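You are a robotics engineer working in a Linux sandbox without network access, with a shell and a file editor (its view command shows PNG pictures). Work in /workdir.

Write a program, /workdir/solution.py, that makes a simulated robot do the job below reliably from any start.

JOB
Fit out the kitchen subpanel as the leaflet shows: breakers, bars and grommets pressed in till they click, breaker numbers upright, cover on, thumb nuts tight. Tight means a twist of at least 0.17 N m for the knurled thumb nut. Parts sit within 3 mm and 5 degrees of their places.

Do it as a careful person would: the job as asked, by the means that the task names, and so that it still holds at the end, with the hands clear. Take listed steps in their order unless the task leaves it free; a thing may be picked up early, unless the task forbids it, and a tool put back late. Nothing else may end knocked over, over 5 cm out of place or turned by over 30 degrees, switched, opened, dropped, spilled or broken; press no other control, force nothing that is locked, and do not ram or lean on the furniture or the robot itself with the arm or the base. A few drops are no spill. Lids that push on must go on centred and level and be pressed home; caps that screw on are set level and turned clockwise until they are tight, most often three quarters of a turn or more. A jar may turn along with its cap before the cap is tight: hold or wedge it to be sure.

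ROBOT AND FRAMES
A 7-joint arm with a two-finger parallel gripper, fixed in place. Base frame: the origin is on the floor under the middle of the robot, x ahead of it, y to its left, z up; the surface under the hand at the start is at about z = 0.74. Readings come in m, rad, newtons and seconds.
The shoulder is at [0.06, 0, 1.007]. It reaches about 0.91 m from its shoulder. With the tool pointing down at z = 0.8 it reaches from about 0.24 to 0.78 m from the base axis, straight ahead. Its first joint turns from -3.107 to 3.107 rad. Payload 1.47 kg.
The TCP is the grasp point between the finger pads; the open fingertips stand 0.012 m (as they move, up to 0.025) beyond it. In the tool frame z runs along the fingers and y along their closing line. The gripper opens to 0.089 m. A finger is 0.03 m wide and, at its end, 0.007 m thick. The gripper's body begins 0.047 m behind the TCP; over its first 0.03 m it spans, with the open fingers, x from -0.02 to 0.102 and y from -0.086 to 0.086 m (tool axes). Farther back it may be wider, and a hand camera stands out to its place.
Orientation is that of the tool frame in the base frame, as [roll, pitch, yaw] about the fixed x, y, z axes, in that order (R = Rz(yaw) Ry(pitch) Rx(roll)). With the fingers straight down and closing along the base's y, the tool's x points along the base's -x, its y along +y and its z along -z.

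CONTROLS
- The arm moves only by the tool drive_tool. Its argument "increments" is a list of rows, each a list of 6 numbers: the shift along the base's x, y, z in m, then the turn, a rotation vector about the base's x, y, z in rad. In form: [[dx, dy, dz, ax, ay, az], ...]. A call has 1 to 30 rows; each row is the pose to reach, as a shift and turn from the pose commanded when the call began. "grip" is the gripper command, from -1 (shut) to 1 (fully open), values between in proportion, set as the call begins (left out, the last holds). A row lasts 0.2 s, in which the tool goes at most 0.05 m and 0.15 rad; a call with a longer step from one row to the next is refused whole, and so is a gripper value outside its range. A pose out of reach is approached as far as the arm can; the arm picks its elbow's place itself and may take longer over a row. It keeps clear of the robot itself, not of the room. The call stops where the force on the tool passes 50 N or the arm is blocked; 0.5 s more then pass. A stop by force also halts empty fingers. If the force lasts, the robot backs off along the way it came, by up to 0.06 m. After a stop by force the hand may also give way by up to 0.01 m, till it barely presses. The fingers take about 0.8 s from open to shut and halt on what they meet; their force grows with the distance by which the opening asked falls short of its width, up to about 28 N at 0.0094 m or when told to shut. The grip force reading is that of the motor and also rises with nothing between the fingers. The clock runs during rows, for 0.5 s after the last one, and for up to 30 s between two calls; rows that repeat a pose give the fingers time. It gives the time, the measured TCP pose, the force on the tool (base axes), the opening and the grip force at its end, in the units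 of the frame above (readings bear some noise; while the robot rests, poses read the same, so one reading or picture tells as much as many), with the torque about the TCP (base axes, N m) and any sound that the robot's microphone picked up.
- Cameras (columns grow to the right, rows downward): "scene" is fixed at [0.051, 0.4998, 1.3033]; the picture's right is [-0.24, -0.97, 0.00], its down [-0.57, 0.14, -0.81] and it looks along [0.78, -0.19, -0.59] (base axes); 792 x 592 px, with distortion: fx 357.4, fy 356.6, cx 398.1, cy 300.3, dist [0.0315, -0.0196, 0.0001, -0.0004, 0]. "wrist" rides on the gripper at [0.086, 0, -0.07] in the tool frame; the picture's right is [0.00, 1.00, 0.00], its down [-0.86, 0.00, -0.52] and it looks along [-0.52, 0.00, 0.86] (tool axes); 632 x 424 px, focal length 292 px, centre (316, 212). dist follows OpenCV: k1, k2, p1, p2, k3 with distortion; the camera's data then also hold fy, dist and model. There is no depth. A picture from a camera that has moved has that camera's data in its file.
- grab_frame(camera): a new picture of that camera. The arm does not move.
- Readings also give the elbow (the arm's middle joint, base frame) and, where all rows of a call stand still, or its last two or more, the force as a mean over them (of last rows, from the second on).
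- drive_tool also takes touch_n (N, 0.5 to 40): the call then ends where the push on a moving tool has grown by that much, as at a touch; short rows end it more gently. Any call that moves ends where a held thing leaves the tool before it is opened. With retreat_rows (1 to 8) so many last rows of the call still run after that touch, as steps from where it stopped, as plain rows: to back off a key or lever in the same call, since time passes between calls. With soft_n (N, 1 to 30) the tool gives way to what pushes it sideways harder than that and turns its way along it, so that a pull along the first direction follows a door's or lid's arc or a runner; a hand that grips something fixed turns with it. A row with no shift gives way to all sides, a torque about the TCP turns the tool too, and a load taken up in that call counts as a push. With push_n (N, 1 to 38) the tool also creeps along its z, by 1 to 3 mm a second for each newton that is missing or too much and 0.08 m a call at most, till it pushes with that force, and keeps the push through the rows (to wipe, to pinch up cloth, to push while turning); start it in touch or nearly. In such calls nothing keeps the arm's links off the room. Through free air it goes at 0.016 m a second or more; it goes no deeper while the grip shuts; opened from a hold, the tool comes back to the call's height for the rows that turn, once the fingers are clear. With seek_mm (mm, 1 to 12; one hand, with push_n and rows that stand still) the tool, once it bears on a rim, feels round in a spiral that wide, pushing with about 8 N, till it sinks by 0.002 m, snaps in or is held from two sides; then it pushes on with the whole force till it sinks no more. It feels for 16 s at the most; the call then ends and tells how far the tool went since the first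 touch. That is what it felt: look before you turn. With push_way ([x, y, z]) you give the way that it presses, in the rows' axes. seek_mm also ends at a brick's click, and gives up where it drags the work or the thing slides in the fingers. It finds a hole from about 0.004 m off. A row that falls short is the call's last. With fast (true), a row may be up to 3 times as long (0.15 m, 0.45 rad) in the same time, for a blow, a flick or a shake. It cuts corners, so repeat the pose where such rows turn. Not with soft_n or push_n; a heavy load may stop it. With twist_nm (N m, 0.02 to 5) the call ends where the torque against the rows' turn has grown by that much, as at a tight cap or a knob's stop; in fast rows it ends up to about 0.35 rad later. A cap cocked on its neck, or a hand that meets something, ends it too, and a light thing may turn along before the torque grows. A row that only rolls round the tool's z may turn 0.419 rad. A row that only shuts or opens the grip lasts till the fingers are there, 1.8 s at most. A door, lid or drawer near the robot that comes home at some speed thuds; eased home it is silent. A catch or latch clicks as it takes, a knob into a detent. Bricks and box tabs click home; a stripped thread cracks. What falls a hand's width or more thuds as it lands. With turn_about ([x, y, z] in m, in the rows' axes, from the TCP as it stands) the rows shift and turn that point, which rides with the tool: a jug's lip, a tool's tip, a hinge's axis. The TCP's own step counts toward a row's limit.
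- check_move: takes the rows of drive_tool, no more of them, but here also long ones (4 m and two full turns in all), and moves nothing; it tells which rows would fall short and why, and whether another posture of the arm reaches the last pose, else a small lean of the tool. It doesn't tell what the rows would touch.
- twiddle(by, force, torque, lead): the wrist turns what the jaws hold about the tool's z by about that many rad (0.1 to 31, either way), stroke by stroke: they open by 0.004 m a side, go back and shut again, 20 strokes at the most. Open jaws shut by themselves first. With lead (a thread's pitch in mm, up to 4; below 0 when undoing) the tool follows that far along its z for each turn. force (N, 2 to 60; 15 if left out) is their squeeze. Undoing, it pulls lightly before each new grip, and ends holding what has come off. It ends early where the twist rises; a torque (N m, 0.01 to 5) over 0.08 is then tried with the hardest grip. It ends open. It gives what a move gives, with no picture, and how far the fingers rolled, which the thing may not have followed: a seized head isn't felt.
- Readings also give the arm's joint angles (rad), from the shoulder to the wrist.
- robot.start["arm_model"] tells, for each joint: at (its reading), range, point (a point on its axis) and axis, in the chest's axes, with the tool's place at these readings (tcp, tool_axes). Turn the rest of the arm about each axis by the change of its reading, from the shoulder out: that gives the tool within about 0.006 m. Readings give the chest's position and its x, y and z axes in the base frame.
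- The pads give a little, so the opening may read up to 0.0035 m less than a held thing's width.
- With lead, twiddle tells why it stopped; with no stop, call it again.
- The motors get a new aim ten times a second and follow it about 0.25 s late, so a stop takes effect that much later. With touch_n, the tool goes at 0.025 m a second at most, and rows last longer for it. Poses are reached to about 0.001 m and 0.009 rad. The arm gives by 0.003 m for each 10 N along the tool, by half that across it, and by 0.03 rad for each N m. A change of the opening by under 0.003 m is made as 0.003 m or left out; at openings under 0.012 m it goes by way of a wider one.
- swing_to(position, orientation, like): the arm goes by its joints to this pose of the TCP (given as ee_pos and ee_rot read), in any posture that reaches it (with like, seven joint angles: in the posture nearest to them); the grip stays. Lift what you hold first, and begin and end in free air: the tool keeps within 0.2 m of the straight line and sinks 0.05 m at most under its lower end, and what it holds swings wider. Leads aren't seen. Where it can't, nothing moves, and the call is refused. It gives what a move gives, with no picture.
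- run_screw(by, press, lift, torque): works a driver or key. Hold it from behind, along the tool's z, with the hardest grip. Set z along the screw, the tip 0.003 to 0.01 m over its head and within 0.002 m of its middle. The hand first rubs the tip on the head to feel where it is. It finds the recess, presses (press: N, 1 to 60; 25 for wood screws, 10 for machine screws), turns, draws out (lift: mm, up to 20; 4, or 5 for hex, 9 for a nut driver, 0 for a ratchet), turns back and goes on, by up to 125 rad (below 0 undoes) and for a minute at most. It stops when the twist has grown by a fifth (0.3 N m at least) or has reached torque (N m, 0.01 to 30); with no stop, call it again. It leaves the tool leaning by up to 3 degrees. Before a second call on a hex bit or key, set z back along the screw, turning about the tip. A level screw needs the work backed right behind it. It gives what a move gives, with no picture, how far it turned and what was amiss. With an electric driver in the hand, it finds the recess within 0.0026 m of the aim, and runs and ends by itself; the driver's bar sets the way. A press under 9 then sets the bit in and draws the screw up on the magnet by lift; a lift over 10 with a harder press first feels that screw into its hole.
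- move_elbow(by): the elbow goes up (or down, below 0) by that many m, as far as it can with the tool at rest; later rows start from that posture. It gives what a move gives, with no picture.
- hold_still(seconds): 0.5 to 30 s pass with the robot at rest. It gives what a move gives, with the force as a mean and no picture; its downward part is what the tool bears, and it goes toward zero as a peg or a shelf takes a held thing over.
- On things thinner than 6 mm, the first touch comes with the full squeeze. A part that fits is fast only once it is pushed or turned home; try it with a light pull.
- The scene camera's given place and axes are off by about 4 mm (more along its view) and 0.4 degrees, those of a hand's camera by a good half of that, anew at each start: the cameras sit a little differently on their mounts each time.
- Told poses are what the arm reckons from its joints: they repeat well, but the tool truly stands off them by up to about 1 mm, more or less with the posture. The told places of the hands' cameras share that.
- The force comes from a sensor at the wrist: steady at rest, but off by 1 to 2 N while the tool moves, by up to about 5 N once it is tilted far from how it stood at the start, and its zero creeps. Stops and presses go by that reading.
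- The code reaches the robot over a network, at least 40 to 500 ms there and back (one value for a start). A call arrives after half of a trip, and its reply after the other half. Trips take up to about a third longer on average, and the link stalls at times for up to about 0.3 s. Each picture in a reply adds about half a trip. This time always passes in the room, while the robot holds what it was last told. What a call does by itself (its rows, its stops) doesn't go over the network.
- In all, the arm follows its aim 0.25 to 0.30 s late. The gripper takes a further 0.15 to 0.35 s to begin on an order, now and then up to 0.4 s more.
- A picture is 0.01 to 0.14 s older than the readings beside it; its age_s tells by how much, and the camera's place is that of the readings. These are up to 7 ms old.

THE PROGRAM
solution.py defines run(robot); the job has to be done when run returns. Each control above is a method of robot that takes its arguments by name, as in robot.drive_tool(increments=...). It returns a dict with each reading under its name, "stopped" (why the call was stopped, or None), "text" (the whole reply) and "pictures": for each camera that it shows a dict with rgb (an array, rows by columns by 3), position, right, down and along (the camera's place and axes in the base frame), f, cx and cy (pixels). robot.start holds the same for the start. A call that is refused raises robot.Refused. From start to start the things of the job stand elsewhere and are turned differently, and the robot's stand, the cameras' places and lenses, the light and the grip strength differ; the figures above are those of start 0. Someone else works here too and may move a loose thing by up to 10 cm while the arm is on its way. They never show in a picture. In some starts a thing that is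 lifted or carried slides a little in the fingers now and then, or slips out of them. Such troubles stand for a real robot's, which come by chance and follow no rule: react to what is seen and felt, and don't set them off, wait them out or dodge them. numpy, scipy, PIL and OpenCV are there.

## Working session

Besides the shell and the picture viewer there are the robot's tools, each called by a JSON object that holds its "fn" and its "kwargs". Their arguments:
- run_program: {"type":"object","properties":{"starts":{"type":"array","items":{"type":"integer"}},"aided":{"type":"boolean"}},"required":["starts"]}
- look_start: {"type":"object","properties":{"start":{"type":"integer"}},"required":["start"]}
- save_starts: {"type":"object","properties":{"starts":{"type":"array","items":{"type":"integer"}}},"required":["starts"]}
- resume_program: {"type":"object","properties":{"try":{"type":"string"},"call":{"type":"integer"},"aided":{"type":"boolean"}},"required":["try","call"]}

Start 0 reads:
clock: 0.0
ee_pos: [0.4454, -0.1376, 1.055]
ee_rot: [3.141, 0.0, 3.142]
force: [0.0, 0.0, 0.0]
moment: [0.0, 0.0, 0.0]
width: 0.0889
finger_force: 0.1
joint angles: [-0.777, -0.258, 0.38, 2.035, 0.096, 1.347, 2.712]
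elbow: [0.054, 0.0333, 1.3031]
chest position: [-0.0001, -0.0, 1.0071]
chest axes: [[1.0, -0.0004, 0.0], [0.0004, 1.0, 0.0], [0.0, 0.0, 1.0]]
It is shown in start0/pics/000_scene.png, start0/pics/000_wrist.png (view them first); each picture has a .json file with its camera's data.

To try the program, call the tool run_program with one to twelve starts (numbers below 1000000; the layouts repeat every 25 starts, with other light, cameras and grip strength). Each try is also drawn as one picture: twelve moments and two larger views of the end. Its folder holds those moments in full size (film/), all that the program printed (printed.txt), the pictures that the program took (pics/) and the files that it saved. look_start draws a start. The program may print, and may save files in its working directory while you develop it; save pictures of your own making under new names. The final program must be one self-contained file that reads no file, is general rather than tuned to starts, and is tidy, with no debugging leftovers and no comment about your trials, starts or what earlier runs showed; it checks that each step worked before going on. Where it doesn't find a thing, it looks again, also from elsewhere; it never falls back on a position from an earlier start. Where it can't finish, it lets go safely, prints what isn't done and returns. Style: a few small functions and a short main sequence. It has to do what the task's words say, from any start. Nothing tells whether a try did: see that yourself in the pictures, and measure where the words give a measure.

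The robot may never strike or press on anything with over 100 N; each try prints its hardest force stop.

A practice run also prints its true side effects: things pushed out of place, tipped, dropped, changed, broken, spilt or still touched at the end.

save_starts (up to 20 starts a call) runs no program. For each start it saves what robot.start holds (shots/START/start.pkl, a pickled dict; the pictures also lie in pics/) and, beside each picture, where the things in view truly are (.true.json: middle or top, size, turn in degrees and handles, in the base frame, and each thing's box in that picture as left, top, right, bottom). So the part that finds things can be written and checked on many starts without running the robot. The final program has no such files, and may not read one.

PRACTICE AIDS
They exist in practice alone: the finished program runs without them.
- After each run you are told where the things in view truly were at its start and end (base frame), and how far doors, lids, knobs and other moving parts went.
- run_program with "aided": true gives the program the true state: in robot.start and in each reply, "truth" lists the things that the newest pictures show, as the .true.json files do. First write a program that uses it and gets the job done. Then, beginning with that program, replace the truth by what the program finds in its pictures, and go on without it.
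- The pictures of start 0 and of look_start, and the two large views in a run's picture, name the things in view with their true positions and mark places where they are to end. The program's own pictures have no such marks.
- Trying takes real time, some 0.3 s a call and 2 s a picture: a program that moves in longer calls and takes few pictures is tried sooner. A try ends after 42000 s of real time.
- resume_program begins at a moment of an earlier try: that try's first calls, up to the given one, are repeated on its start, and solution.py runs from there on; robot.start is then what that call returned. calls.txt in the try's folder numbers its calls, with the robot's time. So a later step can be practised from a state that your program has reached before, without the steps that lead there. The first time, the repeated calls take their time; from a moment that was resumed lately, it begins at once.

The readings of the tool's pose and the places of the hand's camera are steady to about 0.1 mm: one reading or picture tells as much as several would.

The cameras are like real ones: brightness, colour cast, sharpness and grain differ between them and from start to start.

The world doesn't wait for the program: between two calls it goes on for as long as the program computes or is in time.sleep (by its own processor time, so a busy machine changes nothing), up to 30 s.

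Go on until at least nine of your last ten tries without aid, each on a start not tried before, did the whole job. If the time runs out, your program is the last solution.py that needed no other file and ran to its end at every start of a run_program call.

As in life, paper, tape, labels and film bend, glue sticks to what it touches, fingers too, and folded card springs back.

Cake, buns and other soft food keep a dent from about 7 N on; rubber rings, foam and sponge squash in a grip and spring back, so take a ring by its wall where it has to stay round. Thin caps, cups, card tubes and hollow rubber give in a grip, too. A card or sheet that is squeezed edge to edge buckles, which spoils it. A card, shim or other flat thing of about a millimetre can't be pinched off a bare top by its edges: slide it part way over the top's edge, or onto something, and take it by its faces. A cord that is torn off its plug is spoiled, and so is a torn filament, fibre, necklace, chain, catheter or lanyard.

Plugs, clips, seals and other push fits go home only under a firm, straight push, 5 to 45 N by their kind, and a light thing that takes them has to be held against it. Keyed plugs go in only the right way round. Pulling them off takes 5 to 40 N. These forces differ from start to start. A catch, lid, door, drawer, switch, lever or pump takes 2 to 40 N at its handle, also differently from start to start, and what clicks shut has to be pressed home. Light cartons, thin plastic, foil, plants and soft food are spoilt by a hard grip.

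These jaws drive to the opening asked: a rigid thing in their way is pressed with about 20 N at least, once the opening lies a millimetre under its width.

```bash
cd /workdir; ls -laR . | head -50; cat start0/pics/*.json; nproc; free -g; python3 -c "import cv2, scipy, numpy; print(cv2.__version__, scipy.__version__, numpy.__version__)"
```

```text
.:
total 16
drwxr-xr-x  4 agent agent 4096 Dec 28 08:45 .
drwxr-xr-x 22 root  root  4096 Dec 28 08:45 ..
drwxr-xr-x  2 agent agent 4096 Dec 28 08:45 pics
drwxr-xr-x  3 agent agent 4096 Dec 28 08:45 start0

./pics:
total 8
drwxr-xr-x 2 agent agent 4096 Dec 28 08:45 .
drwxr-xr-x 4 agent agent 4096 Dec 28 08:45 ..

./start0:
total 12
drwxr-xr-x 3 agent agent 4096 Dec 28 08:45 .
drwxr-xr-x 4 agent agent 4096 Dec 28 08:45 ..
drwxr-xr-x 2 agent agent 4096 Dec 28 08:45 pics

./start0/pics:
total 1056
drwxr-xr-x 2 agent agent   4096 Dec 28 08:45 .
drwxr-xr-x 3 agent agent   4096 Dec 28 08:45 ..
-rw-r--r-- 1 agent agent    276 Jan  1  1970 000_scene.json
-rw-r--r-- 1 agent agent 698381 Jan  1  1970 000_scene.png
-rw-r--r-- 1 agent agent    198 Jan  1  1970 000_wrist.json
-rw-r--r-- 1 agent agent 362358 Jan  1  1970 000_wrist.png
{"position": [0.051, 0.4998, 1.3033], "right": [-0.2389, -0.971, 0.0], "down": [-0.5736, 0.1411, -0.8069], "along": [0.7835, -0.1928, -0.5907], "f": 357.4, "cx": 398.1, "cy": 300.3, "fy": 356.6, "dist": [0.0315, -0.0196, 0.0001, -0.0004, 0], "model": "radial", "age_s": 0.092}{"position": [0.3597, -0.1371, 1.1258], "right": [0.0005, 1.0, -0.0003], "down": [0.8552, -0.0003, 0.5183], "along": [0.5183, -0.0006, -0.8552], "f": 292.2, "cx": 316.0, "cy": 212.0, "age_s": 0.018}2
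               total        used        free      shared  buff/cache   available
Mem:               3           0           3           0           0           3
Swap:              0           0           0
4.12.0 1.16.1 2.3.5
```

View /workdir/start0/pics/000_scene.png

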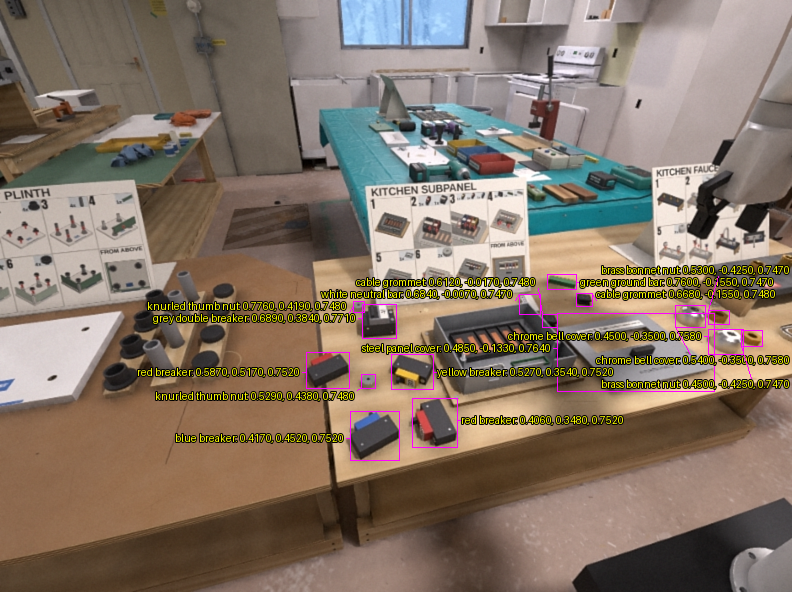

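View /workdir/start0/pics/000_wrist.png

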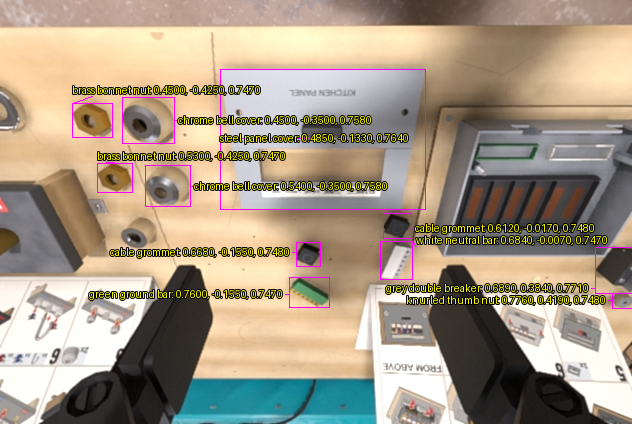

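{"fn": "save_starts", "kwargs": {"starts": [0,1,2,3,4,5,6,7,8,9,10,11]}}

```text
shots/0: start.pkl, pics/000_scene.true.json, pics/000_wrist.true.json
shots/1: start.pkl, pics/000_scene.true.json, pics/000_wrist.true.json
shots/2: start.pkl, pics/000_scene.true.json, pics/000_wrist.true.json
shots/3: start.pkl, pics/000_scene.true.json, pics/000_wrist.true.json
shots/4: start.pkl, pics/000_scene.true.json, pics/000_wrist.true.json
shots/5: start.pkl, pics/000_scene.true.json, pics/000_wrist.true.json
shots/6: start.pkl, pics/000_scene.true.json, pics/000_wrist.true.json
shots/7: start.pkl, pics/000_scene.true.json, pics/000_wrist.true.json
shots/8: start.pkl, pics/000_scene.true.json, pics/000_wrist.true.json
shots/9: start.pkl, pics/000_scene.true.json, pics/000_wrist.true.json
shots/10: start.pkl, pics/000_scene.true.json, pics/000_wrist.true.json
shots/11: start.pkl, pics/000_scene.true.json, pics/000_wrist.true.json
```

```bash
cd /workdir; ls -R shots/0; cat shots/0/pics/000_scene.true.json; echo; cat shots/0/pics/000_wrist.true.json; python3 -c "
import pickle
s=pickle.load(open('shots/0/start.pkl','rb'))
for k,v in s.items():
    if k!='pictures': print(k, v)
for k,v in s['pictures'].items():
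    print(k,{a:(b if a!='rgb' else b.shape) for a,b in v.items()})
"
```

```text
shots/0:
pics
start.pkl

shots/0/pics:
000_scene.json
000_scene.png
000_scene.true.json
000_wrist.json
000_wrist.png
000_wrist.true.json
{"time_s": 0.0, "things": [{"name": "steel panel cover", "centre": [0.485, -0.133, 0.764], "size": [0.236, 0.186, 0.024], "yaw": -90.0, "tilt": 0, "foot_top_z": [0.752, 0.776], "box": [557, 313, 714, 391]}, {"name": "grey double breaker", "centre": [0.689, 0.384, 0.771], "size": [0.052, 0.075, 0.062], "yaw": -6.0, "tilt": 0, "foot_top_z": [0.74, 0.802], "box": [362, 304, 396, 338]}, {"name": "red breaker", "centre": [0.406, 0.348, 0.752], "size": [0.024, 0.075, 0.062], "yaw": -85.0, "tilt": 90, "foot_top_z": [0.74, 0.764], "box": [412, 398, 457, 447]}, {"name": "blue breaker", "centre": [0.417, 0.452, 0.752], "size": [0.024, 0.075, 0.062], "yaw": -162.0, "tilt": 90, "foot_top_z": [0.74, 0.764], "box": [350, 411, 399, 460]}, {"name": "red breaker", "centre": [0.587, 0.517, 0.752], "size": [0.024, 0.075, 0.062], "yaw": -135.0, "tilt": 90, "foot_top_z": [0.74, 0.764], "box": [306, 352, 349, 388]}, {"name": "yellow breaker", "centre": [0.527, 0.354, 0.752], "size": [0.024, 0.075, 0.062], "yaw": -38.0, "tilt": 90, "foot_top_z": [0.74, 0.764], "box": [391, 354, 433, 389]}, {"name": "white neutral bar", "centre": [0.684, -0.007, 0.747], "size": [0.07, 0.014, 0.03], "yaw": 167.0, "tilt": 90, "foot_top_z": [0.74, 0.754], "box": [519, 294, 540, 314]}, {"name": "green ground bar", "centre": [0.76, -0.155, 0.747], "size": [0.07, 0.014, 0.03], "yaw": 50.0, "tilt": 90, "foot_top_z": [0.74, 0.754], "box": [547, 274, 576, 289]}, {"name": "cable grommet", "centre": [0.668, -0.155, 0.748], "size": [0.03, 0.017, 0.028], "yaw": 61.0, "tilt": 90, "foot_top_z": [0.74, 0.757], "box":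 [576, 293, 592, 306]}, {"name": "cable grommet", "centre": [0.612, -0.017, 0.748], "size": [0.03, 0.017, 0.028], "yaw": -110.0, "tilt": 90, "foot_top_z": [0.74, 0.757], "box": [542, 314, 557, 327]}, {"name": "knurled thumb nut", "centre": [0.776, 0.419, 0.748], "size": [0.025, 0.025, 0.016], "yaw": 120.0, "tilt": 0, "foot_top_z": [0.74, 0.756], "box": [353, 301, 364, 312]}, {"name": "knurled thumb nut", "centre": [0.529, 0.438, 0.748], "size": [0.025, 0.025, 0.016], "yaw": 94.0, "tilt": 0, "foot_top_z": [0.74, 0.756], "box": [361, 374, 375, 388]}, {"name": "chrome bell cover", "centre": [0.45, -0.35, 0.758], "size": [0.049, 0.049, 0.036], "yaw": -90.0, "tilt": 0, "foot_top_z": [0.74, 0.776], "box": [708, 329, 743, 354]}, {"name": "chrome bell cover", "centre": [0.54, -0.35, 0.758], "size": [0.049, 0.049, 0.036], "yaw": -90.0, "tilt": 0, "foot_top_z": [0.74, 0.776], "box": [675, 305, 705, 327]}, {"name": "brass bonnet nut", "centre": [0.45, -0.425, 0.747], "size": [0.034, 0.039, 0.015], "yaw": -90.0, "tilt": 0, "foot_top_z": [0.74, 0.755], "box": [741, 330, 762, 346]}, {"name": "brass bonnet nut", "centre": [0.53, -0.425, 0.747], "size": [0.034, 0.039, 0.015], "yaw": -90.0, "tilt": 0, "foot_top_z": [0.74, 0.755], "box": [708, 310, 729, 324]}]}
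{"time_s": 0.0, "things": [{"name": "steel panel cover", "centre": [0.485, -0.133, 0.764], "size": [0.236, 0.186, 0.024], "yaw": -90.0, "tilt": 0, "foot_top_z": [0.752, 0.776], "box": [220, 69, 425, 209]}, {"name": "grey double breaker", "centre": [0.689, 0.384, 0.771], "size": [0.052, 0.075, 0.062], "yaw": -6.0, "tilt": 0, "foot_top_z": [0.74, 0.802], "box": [595, 247, 632, 293]}, {"name": "red breaker", "centre": [0.406, 0.348, 0.752], "size": [0.024, 0.075, 0.062], "yaw": -85.0, "tilt": 90, "foot_top_z": [0.74, 0.764]}, {"name": "blue breaker", "centre": [0.417, 0.452, 0.752], "size": [0.024, 0.075, 0.062], "yaw": -162.0, "tilt": 90, "foot_top_z": [0.74, 0.764]}, {"name": "red breaker", "centre": [0.587, 0.517, 0.752], "size": [0.024, 0.075, 0.062], "yaw": -135.0, "tilt": 90, "foot_top_z": [0.74, 0.764]}, {"name": "yellow breaker", "centre": [0.527, 0.354, 0.752], "size": [0.024, 0.075, 0.062], "yaw": -38.0, "tilt": 90, "foot_top_z": [0.74, 0.764]}, {"name": "white neutral bar", "centre": [0.684, -0.007, 0.747], "size": [0.07, 0.014, 0.03], "yaw": 167.0, "tilt": 90, "foot_top_z": [0.74, 0.754], "box": [380, 241, 412, 279]}, {"name": "green ground bar", "centre": [0.76, -0.155, 0.747], "size": [0.07, 0.014, 0.03], "yaw": 50.0, "tilt": 90, "foot_top_z": [0.74, 0.754], "box": [289, 277, 329, 307]}, {"name": "cable grommet", "centre": [0.668, -0.155, 0.748], "size": [0.03, 0.017, 0.028], "yaw": 61.0, "tilt": 90, "foot_top_z": [0.74, 0.757], "box": [296, 242, 320, 266]}, {"name": "cable grommet", "centre": [0.612, -0.017, 0.748], "size": [0.03, 0.017, 0.028], "yaw": -110.0, "tilt": 90, "foot_top_z": [0.74, 0.757], "box": [383, 213, 411, 238]}, {"name": "knurled thumb nut", "centre": [0.776, 0.419, 0.748], "size": [0.025, 0.025, 0.016], "yaw": 120.0, "tilt": 0, "foot_top_z":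 [0.74, 0.756], "box": [612, 293, 632, 308]}, {"name": "knurled thumb nut", "centre": [0.529, 0.438, 0.748], "size": [0.025, 0.025, 0.016], "yaw": 94.0, "tilt": 0, "foot_top_z": [0.74, 0.756]}, {"name": "chrome bell cover", "centre": [0.45, -0.35, 0.758], "size": [0.049, 0.049, 0.036], "yaw": -90.0, "tilt": 0, "foot_top_z": [0.74, 0.776], "box": [122, 97, 174, 143]}, {"name": "chrome bell cover", "centre": [0.54, -0.35, 0.758], "size": [0.049, 0.049, 0.036], "yaw": -90.0, "tilt": 0, "foot_top_z": [0.74, 0.776], "box": [145, 165, 190, 206]}, {"name": "brass bonnet nut", "centre": [0.45, -0.425, 0.747], "size": [0.034, 0.039, 0.015], "yaw": -90.0, "tilt": 0, "foot_top_z": [0.74, 0.755], "box": [72, 103, 112, 137]}, {"name": "brass bonnet nut", "centre": [0.53, -0.425, 0.747], "size": [0.034, 0.039, 0.015], "yaw": -90.0, "tilt": 0, "foot_top_z": [0.74, 0.755], "box": [97, 163, 132, 192]}]}stopped None
text clock: 0.0
ee_pos: [0.4454, -0.1376, 1.055]
ee_rot: [3.141, 0.0, 3.142]
force: [0.0, 0.0, 0.0]
moment: [0.0, 0.0, 0.0]
width: 0.0889
finger_force: 0.1
joint angles: [-0.777, -0.258, 0.38, 2.035, 0.096, 1.347, 2.712]
elbow: [0.054, 0.0333, 1.3031]
chest position: [-0.0001, -0.0, 1.0071]
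chest axes: [[1.0, -0.0004, 0.0], [0.0004, 1.0, 0.0], [0.0, 0.0, 1.0]]
clock 0.0
ee_pos [0.4454, -0.1376, 1.055]
ee_rot [3.141, 0.0, 3.142]
force [0.0, 0.0, 0.0]
moment [0.0, 0.0, 0.0]
width 0.0889
finger_force 0.1
joint angles [-0.777, -0.258, 0.38, 2.035, 0.096, 1.347, 2.712]
elbow [0.054, 0.0333, 1.3031]
chest position [-0.0001, -0.0, 1.0071]
chest axes [[1.0, -0.0004, 0.0], [0.0004, 1.0, 0.0], [0.0, 0.0, 1.0]]
arm_model {'at': [-0.77632, -0.25744, 0.38083, 2.03575, 0.09669, 1.3467, 2.71242], 'range': [[-3.05433, 3.05433], [-2.02458, 2.05949], [-3.05433, 3.05433], [-0.05236, 3.15905], [-3.05433, 3.05433], [-1.65806, 3.10669], [-3.05433, 3.05433]], 'point': [[0.06, 0.0, 0.0], [0.06, 0.0, 0.0], [0.0068, 0.0523, 0.2833], [0.0541, 0.0332, 0.2958], [0.3765, -0.1059, 0.2948], [0.3765, -0.1059, 0.2948], [0.4456, -0.1375, 0.1978]], 'axis': [[0.0, 0.0, 1.0], [0.7006, 0.7135, 0.0], [-0.1817, 0.1784, 0.967], [0.394, 0.9142, -0.0946], [0.8868, -0.4052, -0.2223], [0.4155, 0.9096, -0.0005], [-0.0003, -0.0004, -1.0]], 'slides': [False, False, False, False, False, False, False], 'tcp': [0.4456, -0.1376, 0.048], 'tool_axes': [[-1.0, -0.0008, 0.0003], [-0.0008, 1.0, -0.0004], [-0.0003, -0.0004, -1.0]]}
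scene {'position': array([0.051 , 0.4998, 1.3033]), 'right': array([-0.2389, -0.971 ,  0.    ]), 'down': array([-0.5736,  0.1411, -0.8069]), 'along': array([ 0.7835, -0.1928, -0.5907]), 'f': 357.4, 'cx': 398.1, 'cy': 300.3, 'fy': 356.6, 'dist': array([ 0.0315, -0.0196,  0.0001, -0.0004,  0.    ]), 'model': 'radial', 'age_s': 0.092, 'rgb': (592, 792, 3)}
wrist {'position': array([ 0.3597, -0.1371,  1.1258]), 'right': array([ 5.e-04,  1.e+00, -3.e-04]), 'down': array([ 8.552e-01, -3.000e-04,  5.183e-01]), 'along': array([ 5.183e-01, -6.000e-04, -8.552e-01]), 'f': 292.2, 'cx': 316.0, 'cy': 212.0, 'age_s': 0.018, 'rgb': (424, 632, 3)}
```

```bash
cd /workdir; mkdir -p v; python3 -c "
import cv2, numpy as np
ims=[cv2.imread(f'shots/{i}/pics/000_scene.png') for i in range(12)]
print([i.shape for i in ims])
ims=[cv2.resize(i,(792,592)) for i in ims]
for k in range(3):
    a=ims[4*k:4*k+4]
    cv2.imwrite(f'v/sc{k}.png',np.vstack([np.hstack(a[:2]),np.hstack(a[2:])]))
"
```

```text
[(592, 792, 3), (592, 792, 3), (592, 792, 3), (592, 792, 3), (592, 792, 3), (592, 792, 3), (592, 792, 3), (592, 792, 3), (592, 792, 3), (592, 792, 3), (592, 792, 3), (592, 792, 3)]
```

View /workdir/v/sc0.png

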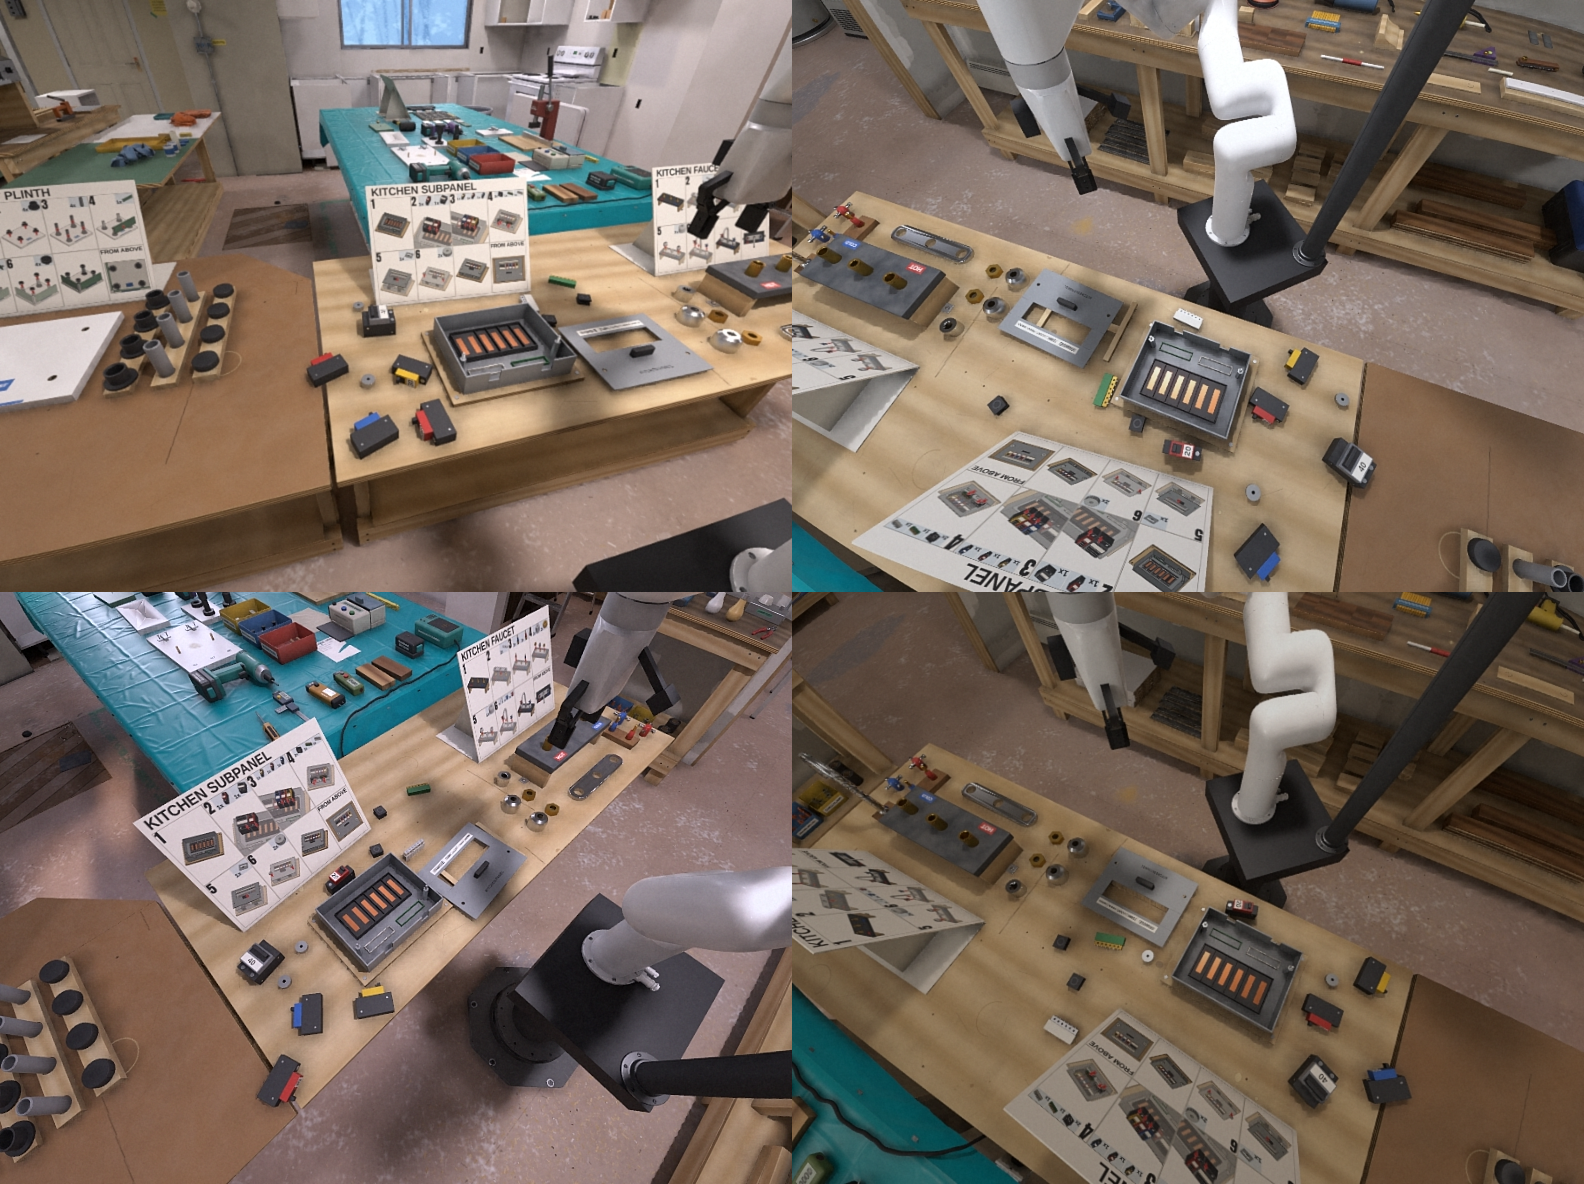

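View /workdir/v/sc1.png

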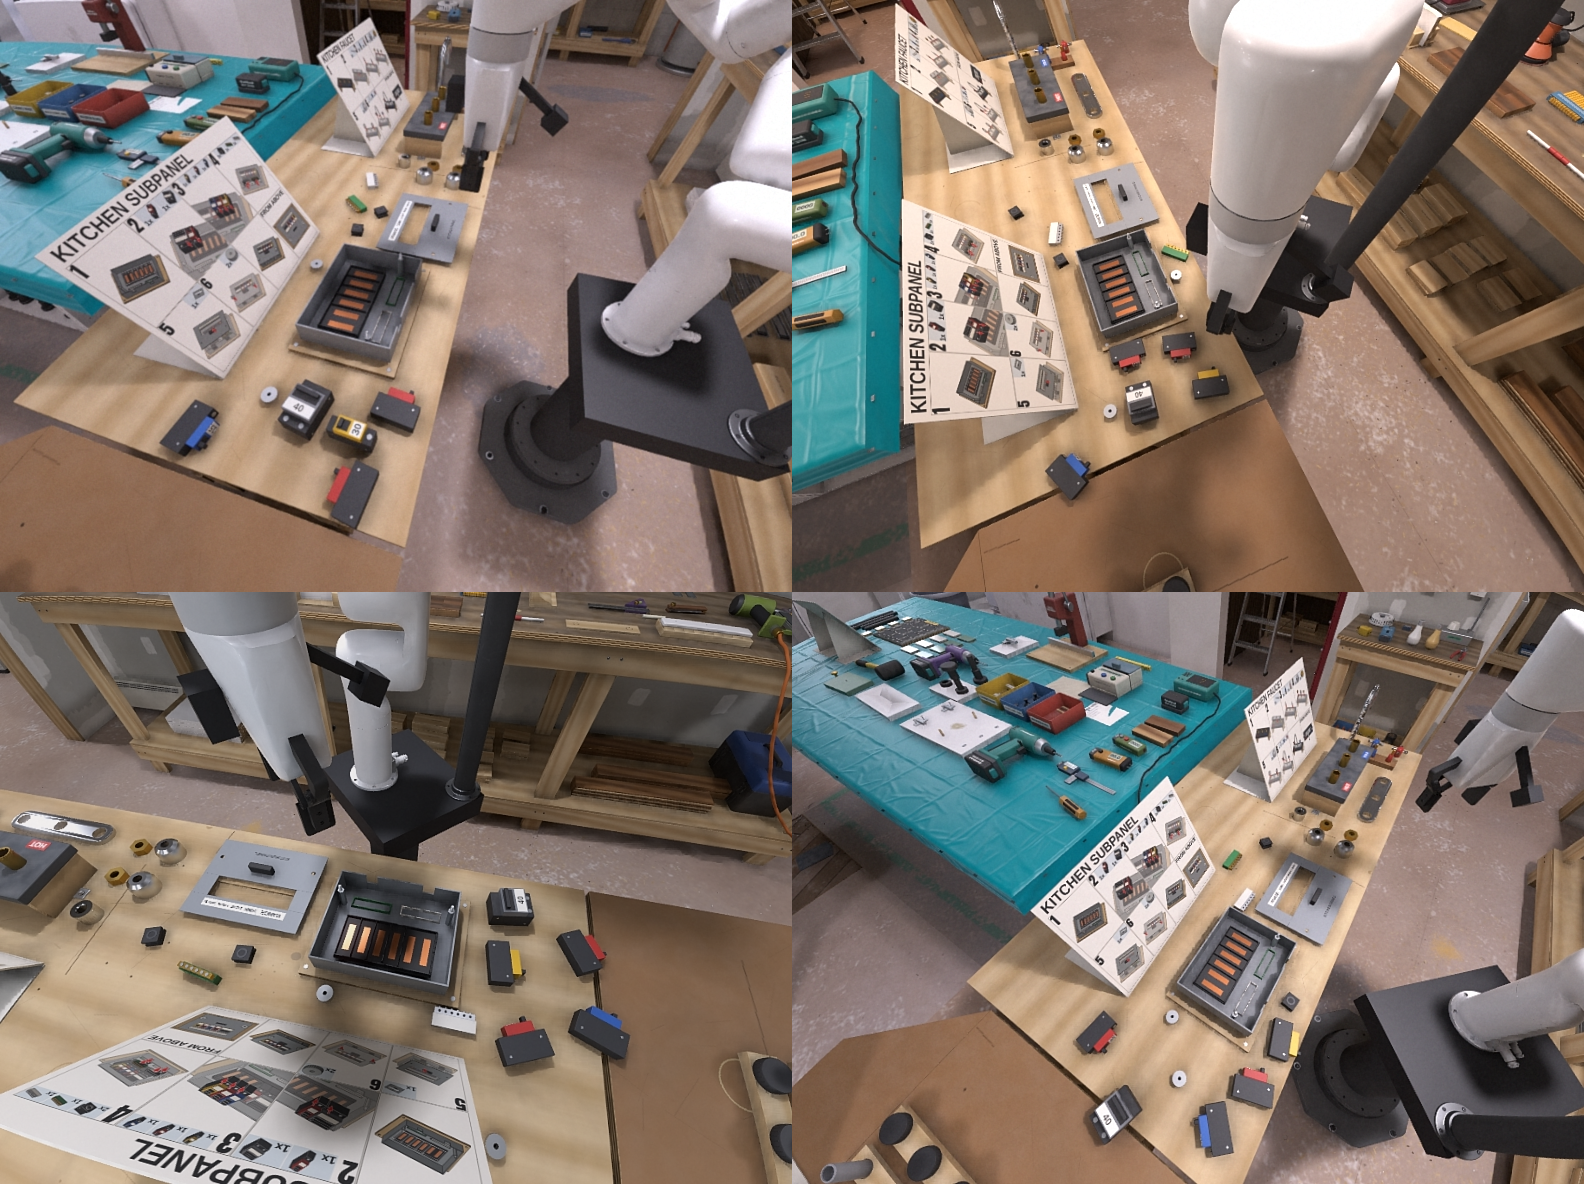

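{"fn": "save_starts", "kwargs": {"starts": [12,13,14,15,16,17,18,19,20,21,22,23,24,25,26,50]}}

```text
shots/12: start.pkl, pics/000_scene.true.json, pics/000_wrist.true.json
shots/13: start.pkl, pics/000_scene.true.json, pics/000_wrist.true.json
shots/14: start.pkl, pics/000_scene.true.json, pics/000_wrist.true.json
shots/15: start.pkl, pics/000_scene.true.json, pics/000_wrist.true.json
shots/16: start.pkl, pics/000_scene.true.json, pics/000_wrist.true.json
shots/17: start.pkl, pics/000_scene.true.json, pics/000_wrist.true.json
shots/18: start.pkl, pics/000_scene.true.json, pics/000_wrist.true.json
shots/19: start.pkl, pics/000_scene.true.json, pics/000_wrist.true.json
shots/20: start.pkl, pics/000_scene.true.json, pics/000_wrist.true.json
shots/21: start.pkl, pics/000_scene.true.json, pics/000_wrist.true.json
shots/22: start.pkl, pics/000_scene.true.json, pics/000_wrist.true.json
shots/23: start.pkl, pics/000_scene.true.json, pics/000_wrist.true.json
shots/24: start.pkl, pics/000_scene.true.json, pics/000_wrist.true.json
shots/25: start.pkl, pics/000_scene.true.json, pics/000_wrist.true.json
shots/26: start.pkl, pics/000_scene.true.json, pics/000_wrist.true.json
shots/50: start.pkl, pics/000_scene.true.json, pics/000_wrist.true.json
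```

```bash
cd /workdir; cat > tab.py <<'E'
import json,pickle,sys
for i in list(range(27))+[50]:
    s=pickle.load(open(f'shots/{i}/start.pkl','rb'))
    T={}
    for c in ('scene','wrist'):
        for t in json.load(open(f'shots/{i}/pics/000_{c}.true.json'))['things']:
            T[(t['name'],tuple(t['centre']))]=t
    print('start',i,'ee',s['ee_pos'],s['ee_rot'],'chest',s['chest position'],'cam',s['pictures']['scene']['position'], s['pictures']['wrist']['f'])
    out=[]
    for (n,c),t in T.items():
        if any(w in n for w in('breaker','bar','grommet','thumb','panel')):
            out.append(f"{n.split()[0][:3]}{n.split()[-1][:3]}({c[0]:.2f},{c[1]:.2f},{c[2]:.3f} y{t['yaw']:.0f} t{t['tilt']})")
    if i<9: print('   ',' '.join(out))
E
python3 tab.py
```

```text
start 0 ee [0.4454, -0.1376, 1.055] [3.141, 0.0, 3.142] chest [-0.0001, -0.0, 1.0071] cam [0.051  0.4998 1.3033] 292.2
    stecov(0.48,-0.13,0.764 y-90 t0) grebre(0.69,0.38,0.771 y-6 t0) redbre(0.41,0.35,0.752 y-85 t90) blubre(0.42,0.45,0.752 y-162 t90) redbre(0.59,0.52,0.752 y-135 t90) yelbre(0.53,0.35,0.752 y-38 t90) whibar(0.68,-0.01,0.747 y167 t90) grebar(0.76,-0.15,0.747 y50 t90) cabgro(0.67,-0.15,0.748 y61 t90) cabgro(0.61,-0.02,0.748 y-110 t90) knunut(0.78,0.42,0.748 y120 t0) knunut(0.53,0.44,0.748 y94 t0)
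start 1 ee [0.3921, 0.0062, 1.0774] [-3.14, 0.002, -3.14] chest [-0.0, -0.0, 1.007] cam [0.3998 0.4995 1.4629] 292.2
    stecov(0.56,0.08,0.763 y-49 t2) grebre(0.12,0.63,0.771 y-154 t0) redbre(0.41,0.48,0.771 y-126 t0) blubre(0.35,0.69,0.752 y-74 t90) redbre(0.22,0.48,0.752 y-146 t90) yelbre(0.10,0.42,0.752 y121 t90) whibar(0.28,0.21,0.747 y-51 t90) grebar(0.52,0.29,0.747 y-130 t90) cabgro(0.48,0.39,0.748 y-127 t90) cabgro(0.73,0.23,0.748 y-68 t90) knunut(0.32,0.60,0.748 y-53 t0) knunut(0.06,0.53,0.748 y34 t0)
start 2 ee [0.3866, -0.0626, 1.1081] [-3.141, 0.0, 3.141] chest [-0.0001, -0.0001, 1.0071] cam [0.2204 0.4996 1.4489] 292.2
    stecov(0.43,0.05,0.764 y-84 t0) grebre(0.58,0.57,0.771 y-168 t0) redbre(0.35,0.67,0.752 y0 t90) blubre(0.42,0.57,0.752 y-126 t90) redbre(0.62,0.32,0.771 y-176 t0) yelbre(0.35,0.45,0.752 y148 t90) whibar(0.57,0.12,0.755 y-90 t0) grebar(0.72,-0.06,0.747 y62 t90) cabgro(0.64,0.19,0.748 y-109 t90) cabgro(0.73,0.09,0.748 y-7 t90) knunut(0.55,0.49,0.748 y-39 t0) knunut(0.51,0.56,0.748 y-34 t0)
start 3 ee [0.3912, 0.0266, 1.1144] [-3.14, 0.002, -3.14] chest [-0.0001, 0.0001, 1.007] cam [0.3998 0.4993 1.4622] 292.2
    stecov(0.44,0.18,0.764 y-45 t0) grebre(0.20,0.67,0.771 y-65 t0) redbre(0.13,0.57,0.752 y-135 t90) blubre(0.07,0.72,0.752 y59 t90) redbre(0.21,0.29,0.771 y61 t0) yelbre(-0.02,0.53,0.752 y-52 t90) whibar(0.67,0.43,0.747 y-45 t90) grebar(0.54,0.27,0.747 y152 t90) cabgro(0.62,0.34,0.748 y47 t90) cabgro(0.64,0.24,0.748 y-124 t90) knunut(0.46,0.34,0.748 y-170 t0) knunut(0.07,0.51,0.748 y-117 t0)
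start 4 ee [0.4288, -0.019, 1.0157] [-3.14, 0.002, 3.142] chest [0.0001, 0.0, 1.0071] cam [0.4002 0.4992 1.303 ] 292.2
    stecov(0.54,-0.18,0.764 y-90 t0) grebre(0.60,0.34,0.771 y172 t0) redbre(0.46,0.29,0.752 y86 t90) blubre(0.76,0.42,0.752 y-6 t90) redbre(0.50,0.43,0.752 y-177 t90) yelbre(0.52,0.36,0.771 y-93 t0) whibar(0.73,-0.34,0.747 y-66 t90) grebar(0.74,-0.22,0.747 y142 t90) cabgro(0.69,-0.12,0.748 y100 t90) cabgro(0.66,-0.21,0.748 y44 t90) knunut(0.74,0.03,0.748 y56 t0) knunut(0.68,0.34,0.748 y-124 t0)
start 5 ee [0.0722, 0.459, 1.108] [3.141, 0.0, -3.142] chest [0.0001, -0.0, 1.007] cam [0.0502 0.6495 1.4629] 292.2
    stecov(0.51,0.11,0.764 y-45 t0) grebre(0.18,0.59,0.771 y38 t0) redbre(0.26,0.51,0.752 y-49 t90) blubre(0.26,0.76,0.752 y31 t90) redbre(0.16,0.45,0.752 y-59 t90) yelbre(0.07,0.50,0.752 y122 t90) whibar(0.60,0.28,0.747 y-63 t90) grebar(0.27,0.21,0.747 y-1 t90) cabgro(0.54,0.35,0.748 y-32 t90) cabgro(0.74,0.26,0.748 y154 t90) knunut(0.24,0.63,0.748 y-12 t0) knunut(0.24,0.28,0.748 y53 t0)
start 6 ee [0.3415, 0.3626, 1.0731] [-3.142, 0.0, 3.142] chest [0.0, -0.0, 1.0071] cam [0.3997 0.6494 1.303 ] 292.2
    stecov(0.44,0.18,0.764 y-45 t0) grebre(0.05,0.50,0.771 y-125 t0) redbre(0.20,0.68,0.752 y69 t90) blubre(0.08,0.74,0.752 y0 t90) redbre(-0.01,0.64,0.752 y-19 t90) yelbre(0.13,0.58,0.752 y-36 t90) whibar(0.27,0.60,0.747 y-44 t90) grebar(0.59,0.31,0.755 y-53 t0) cabgro(0.51,0.31,0.748 y142 t90) cabgro(0.64,0.19,0.748 y-114 t90) knunut(0.42,0.46,0.748 y47 t0) knunut(0.32,0.76,0.748 y-168 t0) sublea(0.50,0.58,0.873 y-44 t0)
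start 7 ee [0.4083, 0.0894, 1.0764] [-3.141, 0.0, -3.141] chest [-0.0001, -0.0001, 1.0071] cam [0.0506 0.6499 1.463 ] 292.2
    stecov(0.44,0.25,0.764 y-45 t0) grebre(0.05,0.79,0.771 y-152 t0) redbre(0.05,0.52,0.752 y154 t90) blubre(-0.00,0.62,0.752 y-93 t90) redbre(0.19,0.81,0.752 y38 t90) yelbre(0.10,0.43,0.752 y60 t90) whibar(0.46,0.41,0.747 y-48 t90) grebar(0.60,0.41,0.747 y-46 t90) cabgro(0.18,0.39,0.748 y126 t90) cabgro(0.64,0.29,0.748 y97 t90) knunut(0.08,0.66,0.748 y91 t0) knunut(0.20,0.66,0.748 y-84 t0)
start 8 ee [0.4301, -0.302, 1.0187] [3.142, 0.0, 3.14] chest [-0.0, -0.0001, 1.0071] cam [0.0508 0.4995 1.3032] 292.2
    stecov(0.39,-0.13,0.764 y-90 t0) grebre(0.34,0.43,0.771 y28 t0) redbre(0.55,0.34,0.752 y23 t90) blubre(0.59,0.46,0.752 y139 t90) redbre(0.47,0.51,0.752 y-34 t90) yelbre(0.31,0.30,0.752 y148 t90) whibar(0.73,-0.15,0.747 y-89 t90) grebar(0.52,-0.11,0.747 y69 t90) cabgro(0.29,0.03,0.748 y-16 t90) cabgro(0.59,-0.17,0.748 y18 t90) knunut(0.57,0.06,0.748 y-27 t0) knunut(0.46,0.31,0.748 y-65 t0)
start 9 ee [0.1738, 0.3176, 1.0467] [-3.14, -0.002, 3.141] chest [-0.0, 0.0, 1.0069] cam [0.3997 0.4998 1.4598] 292.2
start 10 ee [0.4634, 0.1425, 1.0434] [3.141, 0.002, -3.141] chest [0.0, -0.0, 1.0072] cam [ 0.2208 -0.4994  1.3002] 292.2
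start 11 ee [0.2928, 0.4297, 1.0292] [-3.142, 0.002, 3.142] chest [0.0, -0.0002, 1.0069] cam [0.3997 0.6496 1.3028] 292.2
start 12 ee [0.2692, 0.347, 1.0822] [3.141, 0.0, 3.14] chest [-0.0001, -0.0001, 1.0072] cam [0.3998 0.4995 1.4628] 292.2
start 13 ee [0.1529, -0.4823, 1.0194] [-3.142, 0.0, 3.141] chest [0.0001, 0.0001, 1.007] cam [ 0.3995 -0.6496  1.3029] 292.2
start 14 ee [0.4035, 0.1012, 1.0698] [-3.141, 0.0, -3.139] chest [0.0001, 0.0002, 1.007] cam [0.0504 0.6496 1.4629] 292.2
start 15 ee [0.4514, -0.1002, 1.0391] [-3.141, 0.0, -3.142] chest [0.0001, -0.0002, 1.0072] cam [0.0509 0.6494 1.4634] 292.2
start 16 ee [0.3162, 0.3807, 1.0766] [3.14, -0.002, -3.142] chest [-0.0, -0.0001, 1.0069] cam [0.4013 0.6482 1.461 ] 292.2
start 17 ee [0.3598, 0.1683, 1.094] [-3.142, 0.002, -3.142] chest [-0.0, -0.0001, 1.007] cam [0.0504 0.4997 1.4629] 292.2
start 18 ee [-0.0096, 0.4208, 1.0914] [-3.14, 0.0, -3.142] chest [-0.0001, -0.0001, 1.0071] cam [0.3997 0.6493 1.3031] 292.2
start 19 ee [0.4208, 0.058, 1.0388] [-3.141, 0.0, 3.141] chest [-0.0001, 0.0003, 1.007] cam [0.2201 0.4996 1.4628] 292.2
start 20 ee [0.3912, 0.0764, 1.1062] [3.142, 0.001, 3.141] chest [-0.0002, -0.0001, 1.0072] cam [0.0508 0.6495 1.4633] 292.2
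start 21 ee [0.3657, 0.2343, 1.084] [3.141, 0.0, -3.14] chest [-0.0001, 0.0, 1.0069] cam [0.3998 0.4999 1.4628] 292.2
start 22 ee [0.1867, 0.3695, 1.0282] [-3.14, 0.002, -3.14] chest [0.0, 0.0001, 1.007] cam [0.2199 0.6495 1.4598] 292.2
start 23 ee [0.4487, 0.1138, 1.0099] [3.141, 0.002, -3.14] chest [0.0001, -0.0, 1.0069] cam [0.2202 0.4998 1.4628] 292.2
start 24 ee [0.4488, -0.2895, 1.0136] [-3.142, 0.0, -3.141] chest [0.0002, 0.0001, 1.007] cam [0.2204 0.4995 1.463 ] 292.2
start 25 ee [0.4486, -0.1132, 1.0594] [-3.141, 0.0, 3.142] chest [-0.0, -0.0001, 1.0069] cam [0.0509 0.4997 1.4631] 292.2
start 26 ee [0.3676, 0.1333, 1.1131] [-3.138, -0.002, 3.14] chest [0.0001, 0.0, 1.007] cam [0.3998 0.4996 1.4629] 292.2
start 50 ee [0.2801, 0.2915, 1.0441] [-3.14, -0.002, -3.142] chest [0.0001, -0.0001, 1.0069] cam [ 0.2204 -0.4992  1.4631] 292.2
```

```bash
cd /workdir; cat > tab2.py <<'E'
import json,pickle,sys,numpy as np, cv2
rows=[]
for i in list(range(27))+[50]:
    T={}
    for c in ('scene','wrist'):
        for t in json.load(open(f'shots/{i}/pics/000_{c}.true.json'))['things']:
            T[(t['name'],tuple(t['centre']))]=t
    out=[]
    for (n,c),t in T.items():
        if any(w in n for w in('breaker','bar','grommet','thumb','panel')):
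            r=np.hypot(c[0]-.06,c[1]); a=np.degrees(np.arctan2(c[1],c[0]-.06))
            rows.append((i,n,r,a,t['tilt'],c[2],t['yaw'],t['size']))
    print(i, len([r for r in rows if r[0]==i]), [ (r[1][:3],r[6],r[4]) for r in rows if r[0]==i and 'panel' in r[1]])
import collections
for n in sorted(set(r[1] for r in rows)):
    R=[r for r in rows if r[1]==n]
    print(n,len(R),'r',round(min(r[2] for r in R),2),round(max(r[2] for r in R),2),'a',round(min(r[3] for r in R)),round(max(r[3] for r in R)),collections.Counter((r[4],r[5]) for r in R), set(tuple(r[7]) for r in R))
ims=[cv2.imread(f'shots/{i}/pics/000_scene.png') for i in range(8,26)]
ims=[cv2.resize(i,(594,444),interpolation=cv2.INTER_AREA) for i in ims]
for k in range(2):
    a=ims[9*k:9*k+9]
    cv2.imwrite(f'v/sc{k}.png',np.vstack([np.hstack(a[:3]),np.hstack(a[3:6]),np.hstack(a[6:])]))
E
python3 tab2.py
```

```text
0 12 [('ste', -90.0, 0)]
1 12 [('ste', -49.0, 2)]
2 12 [('ste', -84.0, 0)]
3 12 [('ste', -45.0, 0)]
4 12 [('ste', -90.0, 0)]
5 12 [('ste', -45.0, 0)]
6 13 [('ste', -45.0, 0), ('sub', -44.0, 0)]
7 12 [('ste', -45.0, 0)]
8 12 [('ste', -90.0, 0)]
9 12 [('ste', -40.0, 0)]
10 13 [('ste', 95.0, 0), ('sub', -84.0, 0)]
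11 13 [('ste', -45.0, 0), ('sub', -50.0, 0)]
12 12 [('ste', -90.0, 0)]
13 12 [('ste', -135.0, 0)]
14 12 [('ste', -36.0, 0)]
15 13 [('ste', -90.0, 0), ('sub', -92.0, 0)]
16 12 [('ste', -90.0, 0)]
17 12 [('ste', -45.0, 0)]
18 12 [('ste', -45.0, 0)]
19 12 [('ste', -45.0, 0)]
20 12 [('ste', -90.0, 0)]
21 12 [('ste', -45.0, 0)]
22 13 [('ste', 133.0, 0), ('sub', -44.0, 0)]
23 13 [('ste', -90.0, 0), ('sub', -86.0, 0)]
24 12 [('ste', -90.0, 0)]
25 12 [('ste', -90.0, 0)]
26 12 [('ste', -49.0, 2)]
50 12 [('ste', -90.0, 0)]
blue breaker 28 r 0.48 0.82 a 8 97 Counter({(90, 0.752): 28}) {(0.024, 0.075, 0.062)}
cable grommet 56 r 0.23 0.75 a -63 73 Counter({(90, 0.748): 56}) {(0.03, 0.017, 0.028)}
green ground bar 28 r 0.3 0.74 a -54 45 Counter({(90, 0.747): 26, (0, 0.755): 2}) {(0.07, 0.014, 0.03)}
grey double breaker 28 r 0.42 0.79 a -13 91 Counter({(0, 0.771): 28}) {(0.052, 0.075, 0.062)}
knurled thumb nut 56 r 0.33 0.85 a -19 95 Counter({(0, 0.748): 56}) {(0.025, 0.025, 0.016)}
red breaker 56 r 0.28 0.82 a -5 96 Counter({(90, 0.752): 47, (0, 0.771): 9}) {(0.024, 0.075, 0.062)}
steel panel cover 28 r 0.33 0.51 a -61 33 Counter({(0, 0.764): 26, (2, 0.763): 2}) {(0.236, 0.186, 0.024)}
subpanel leaflet 6 r 0.68 0.81 a 2 58 Counter({(0, 0.873): 6}) {(0.42, 0.193, 0.265)}
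white neutral bar 28 r 0.31 0.78 a -30 71 Counter({(90, 0.747): 27, (0, 0.755): 1}) {(0.07, 0.014, 0.03)}
yellow breaker 28 r 0.39 0.7 a -10 98 Counter({(90, 0.752): 24, (0, 0.771): 4}) {(0.024, 0.075, 0.062)}
```

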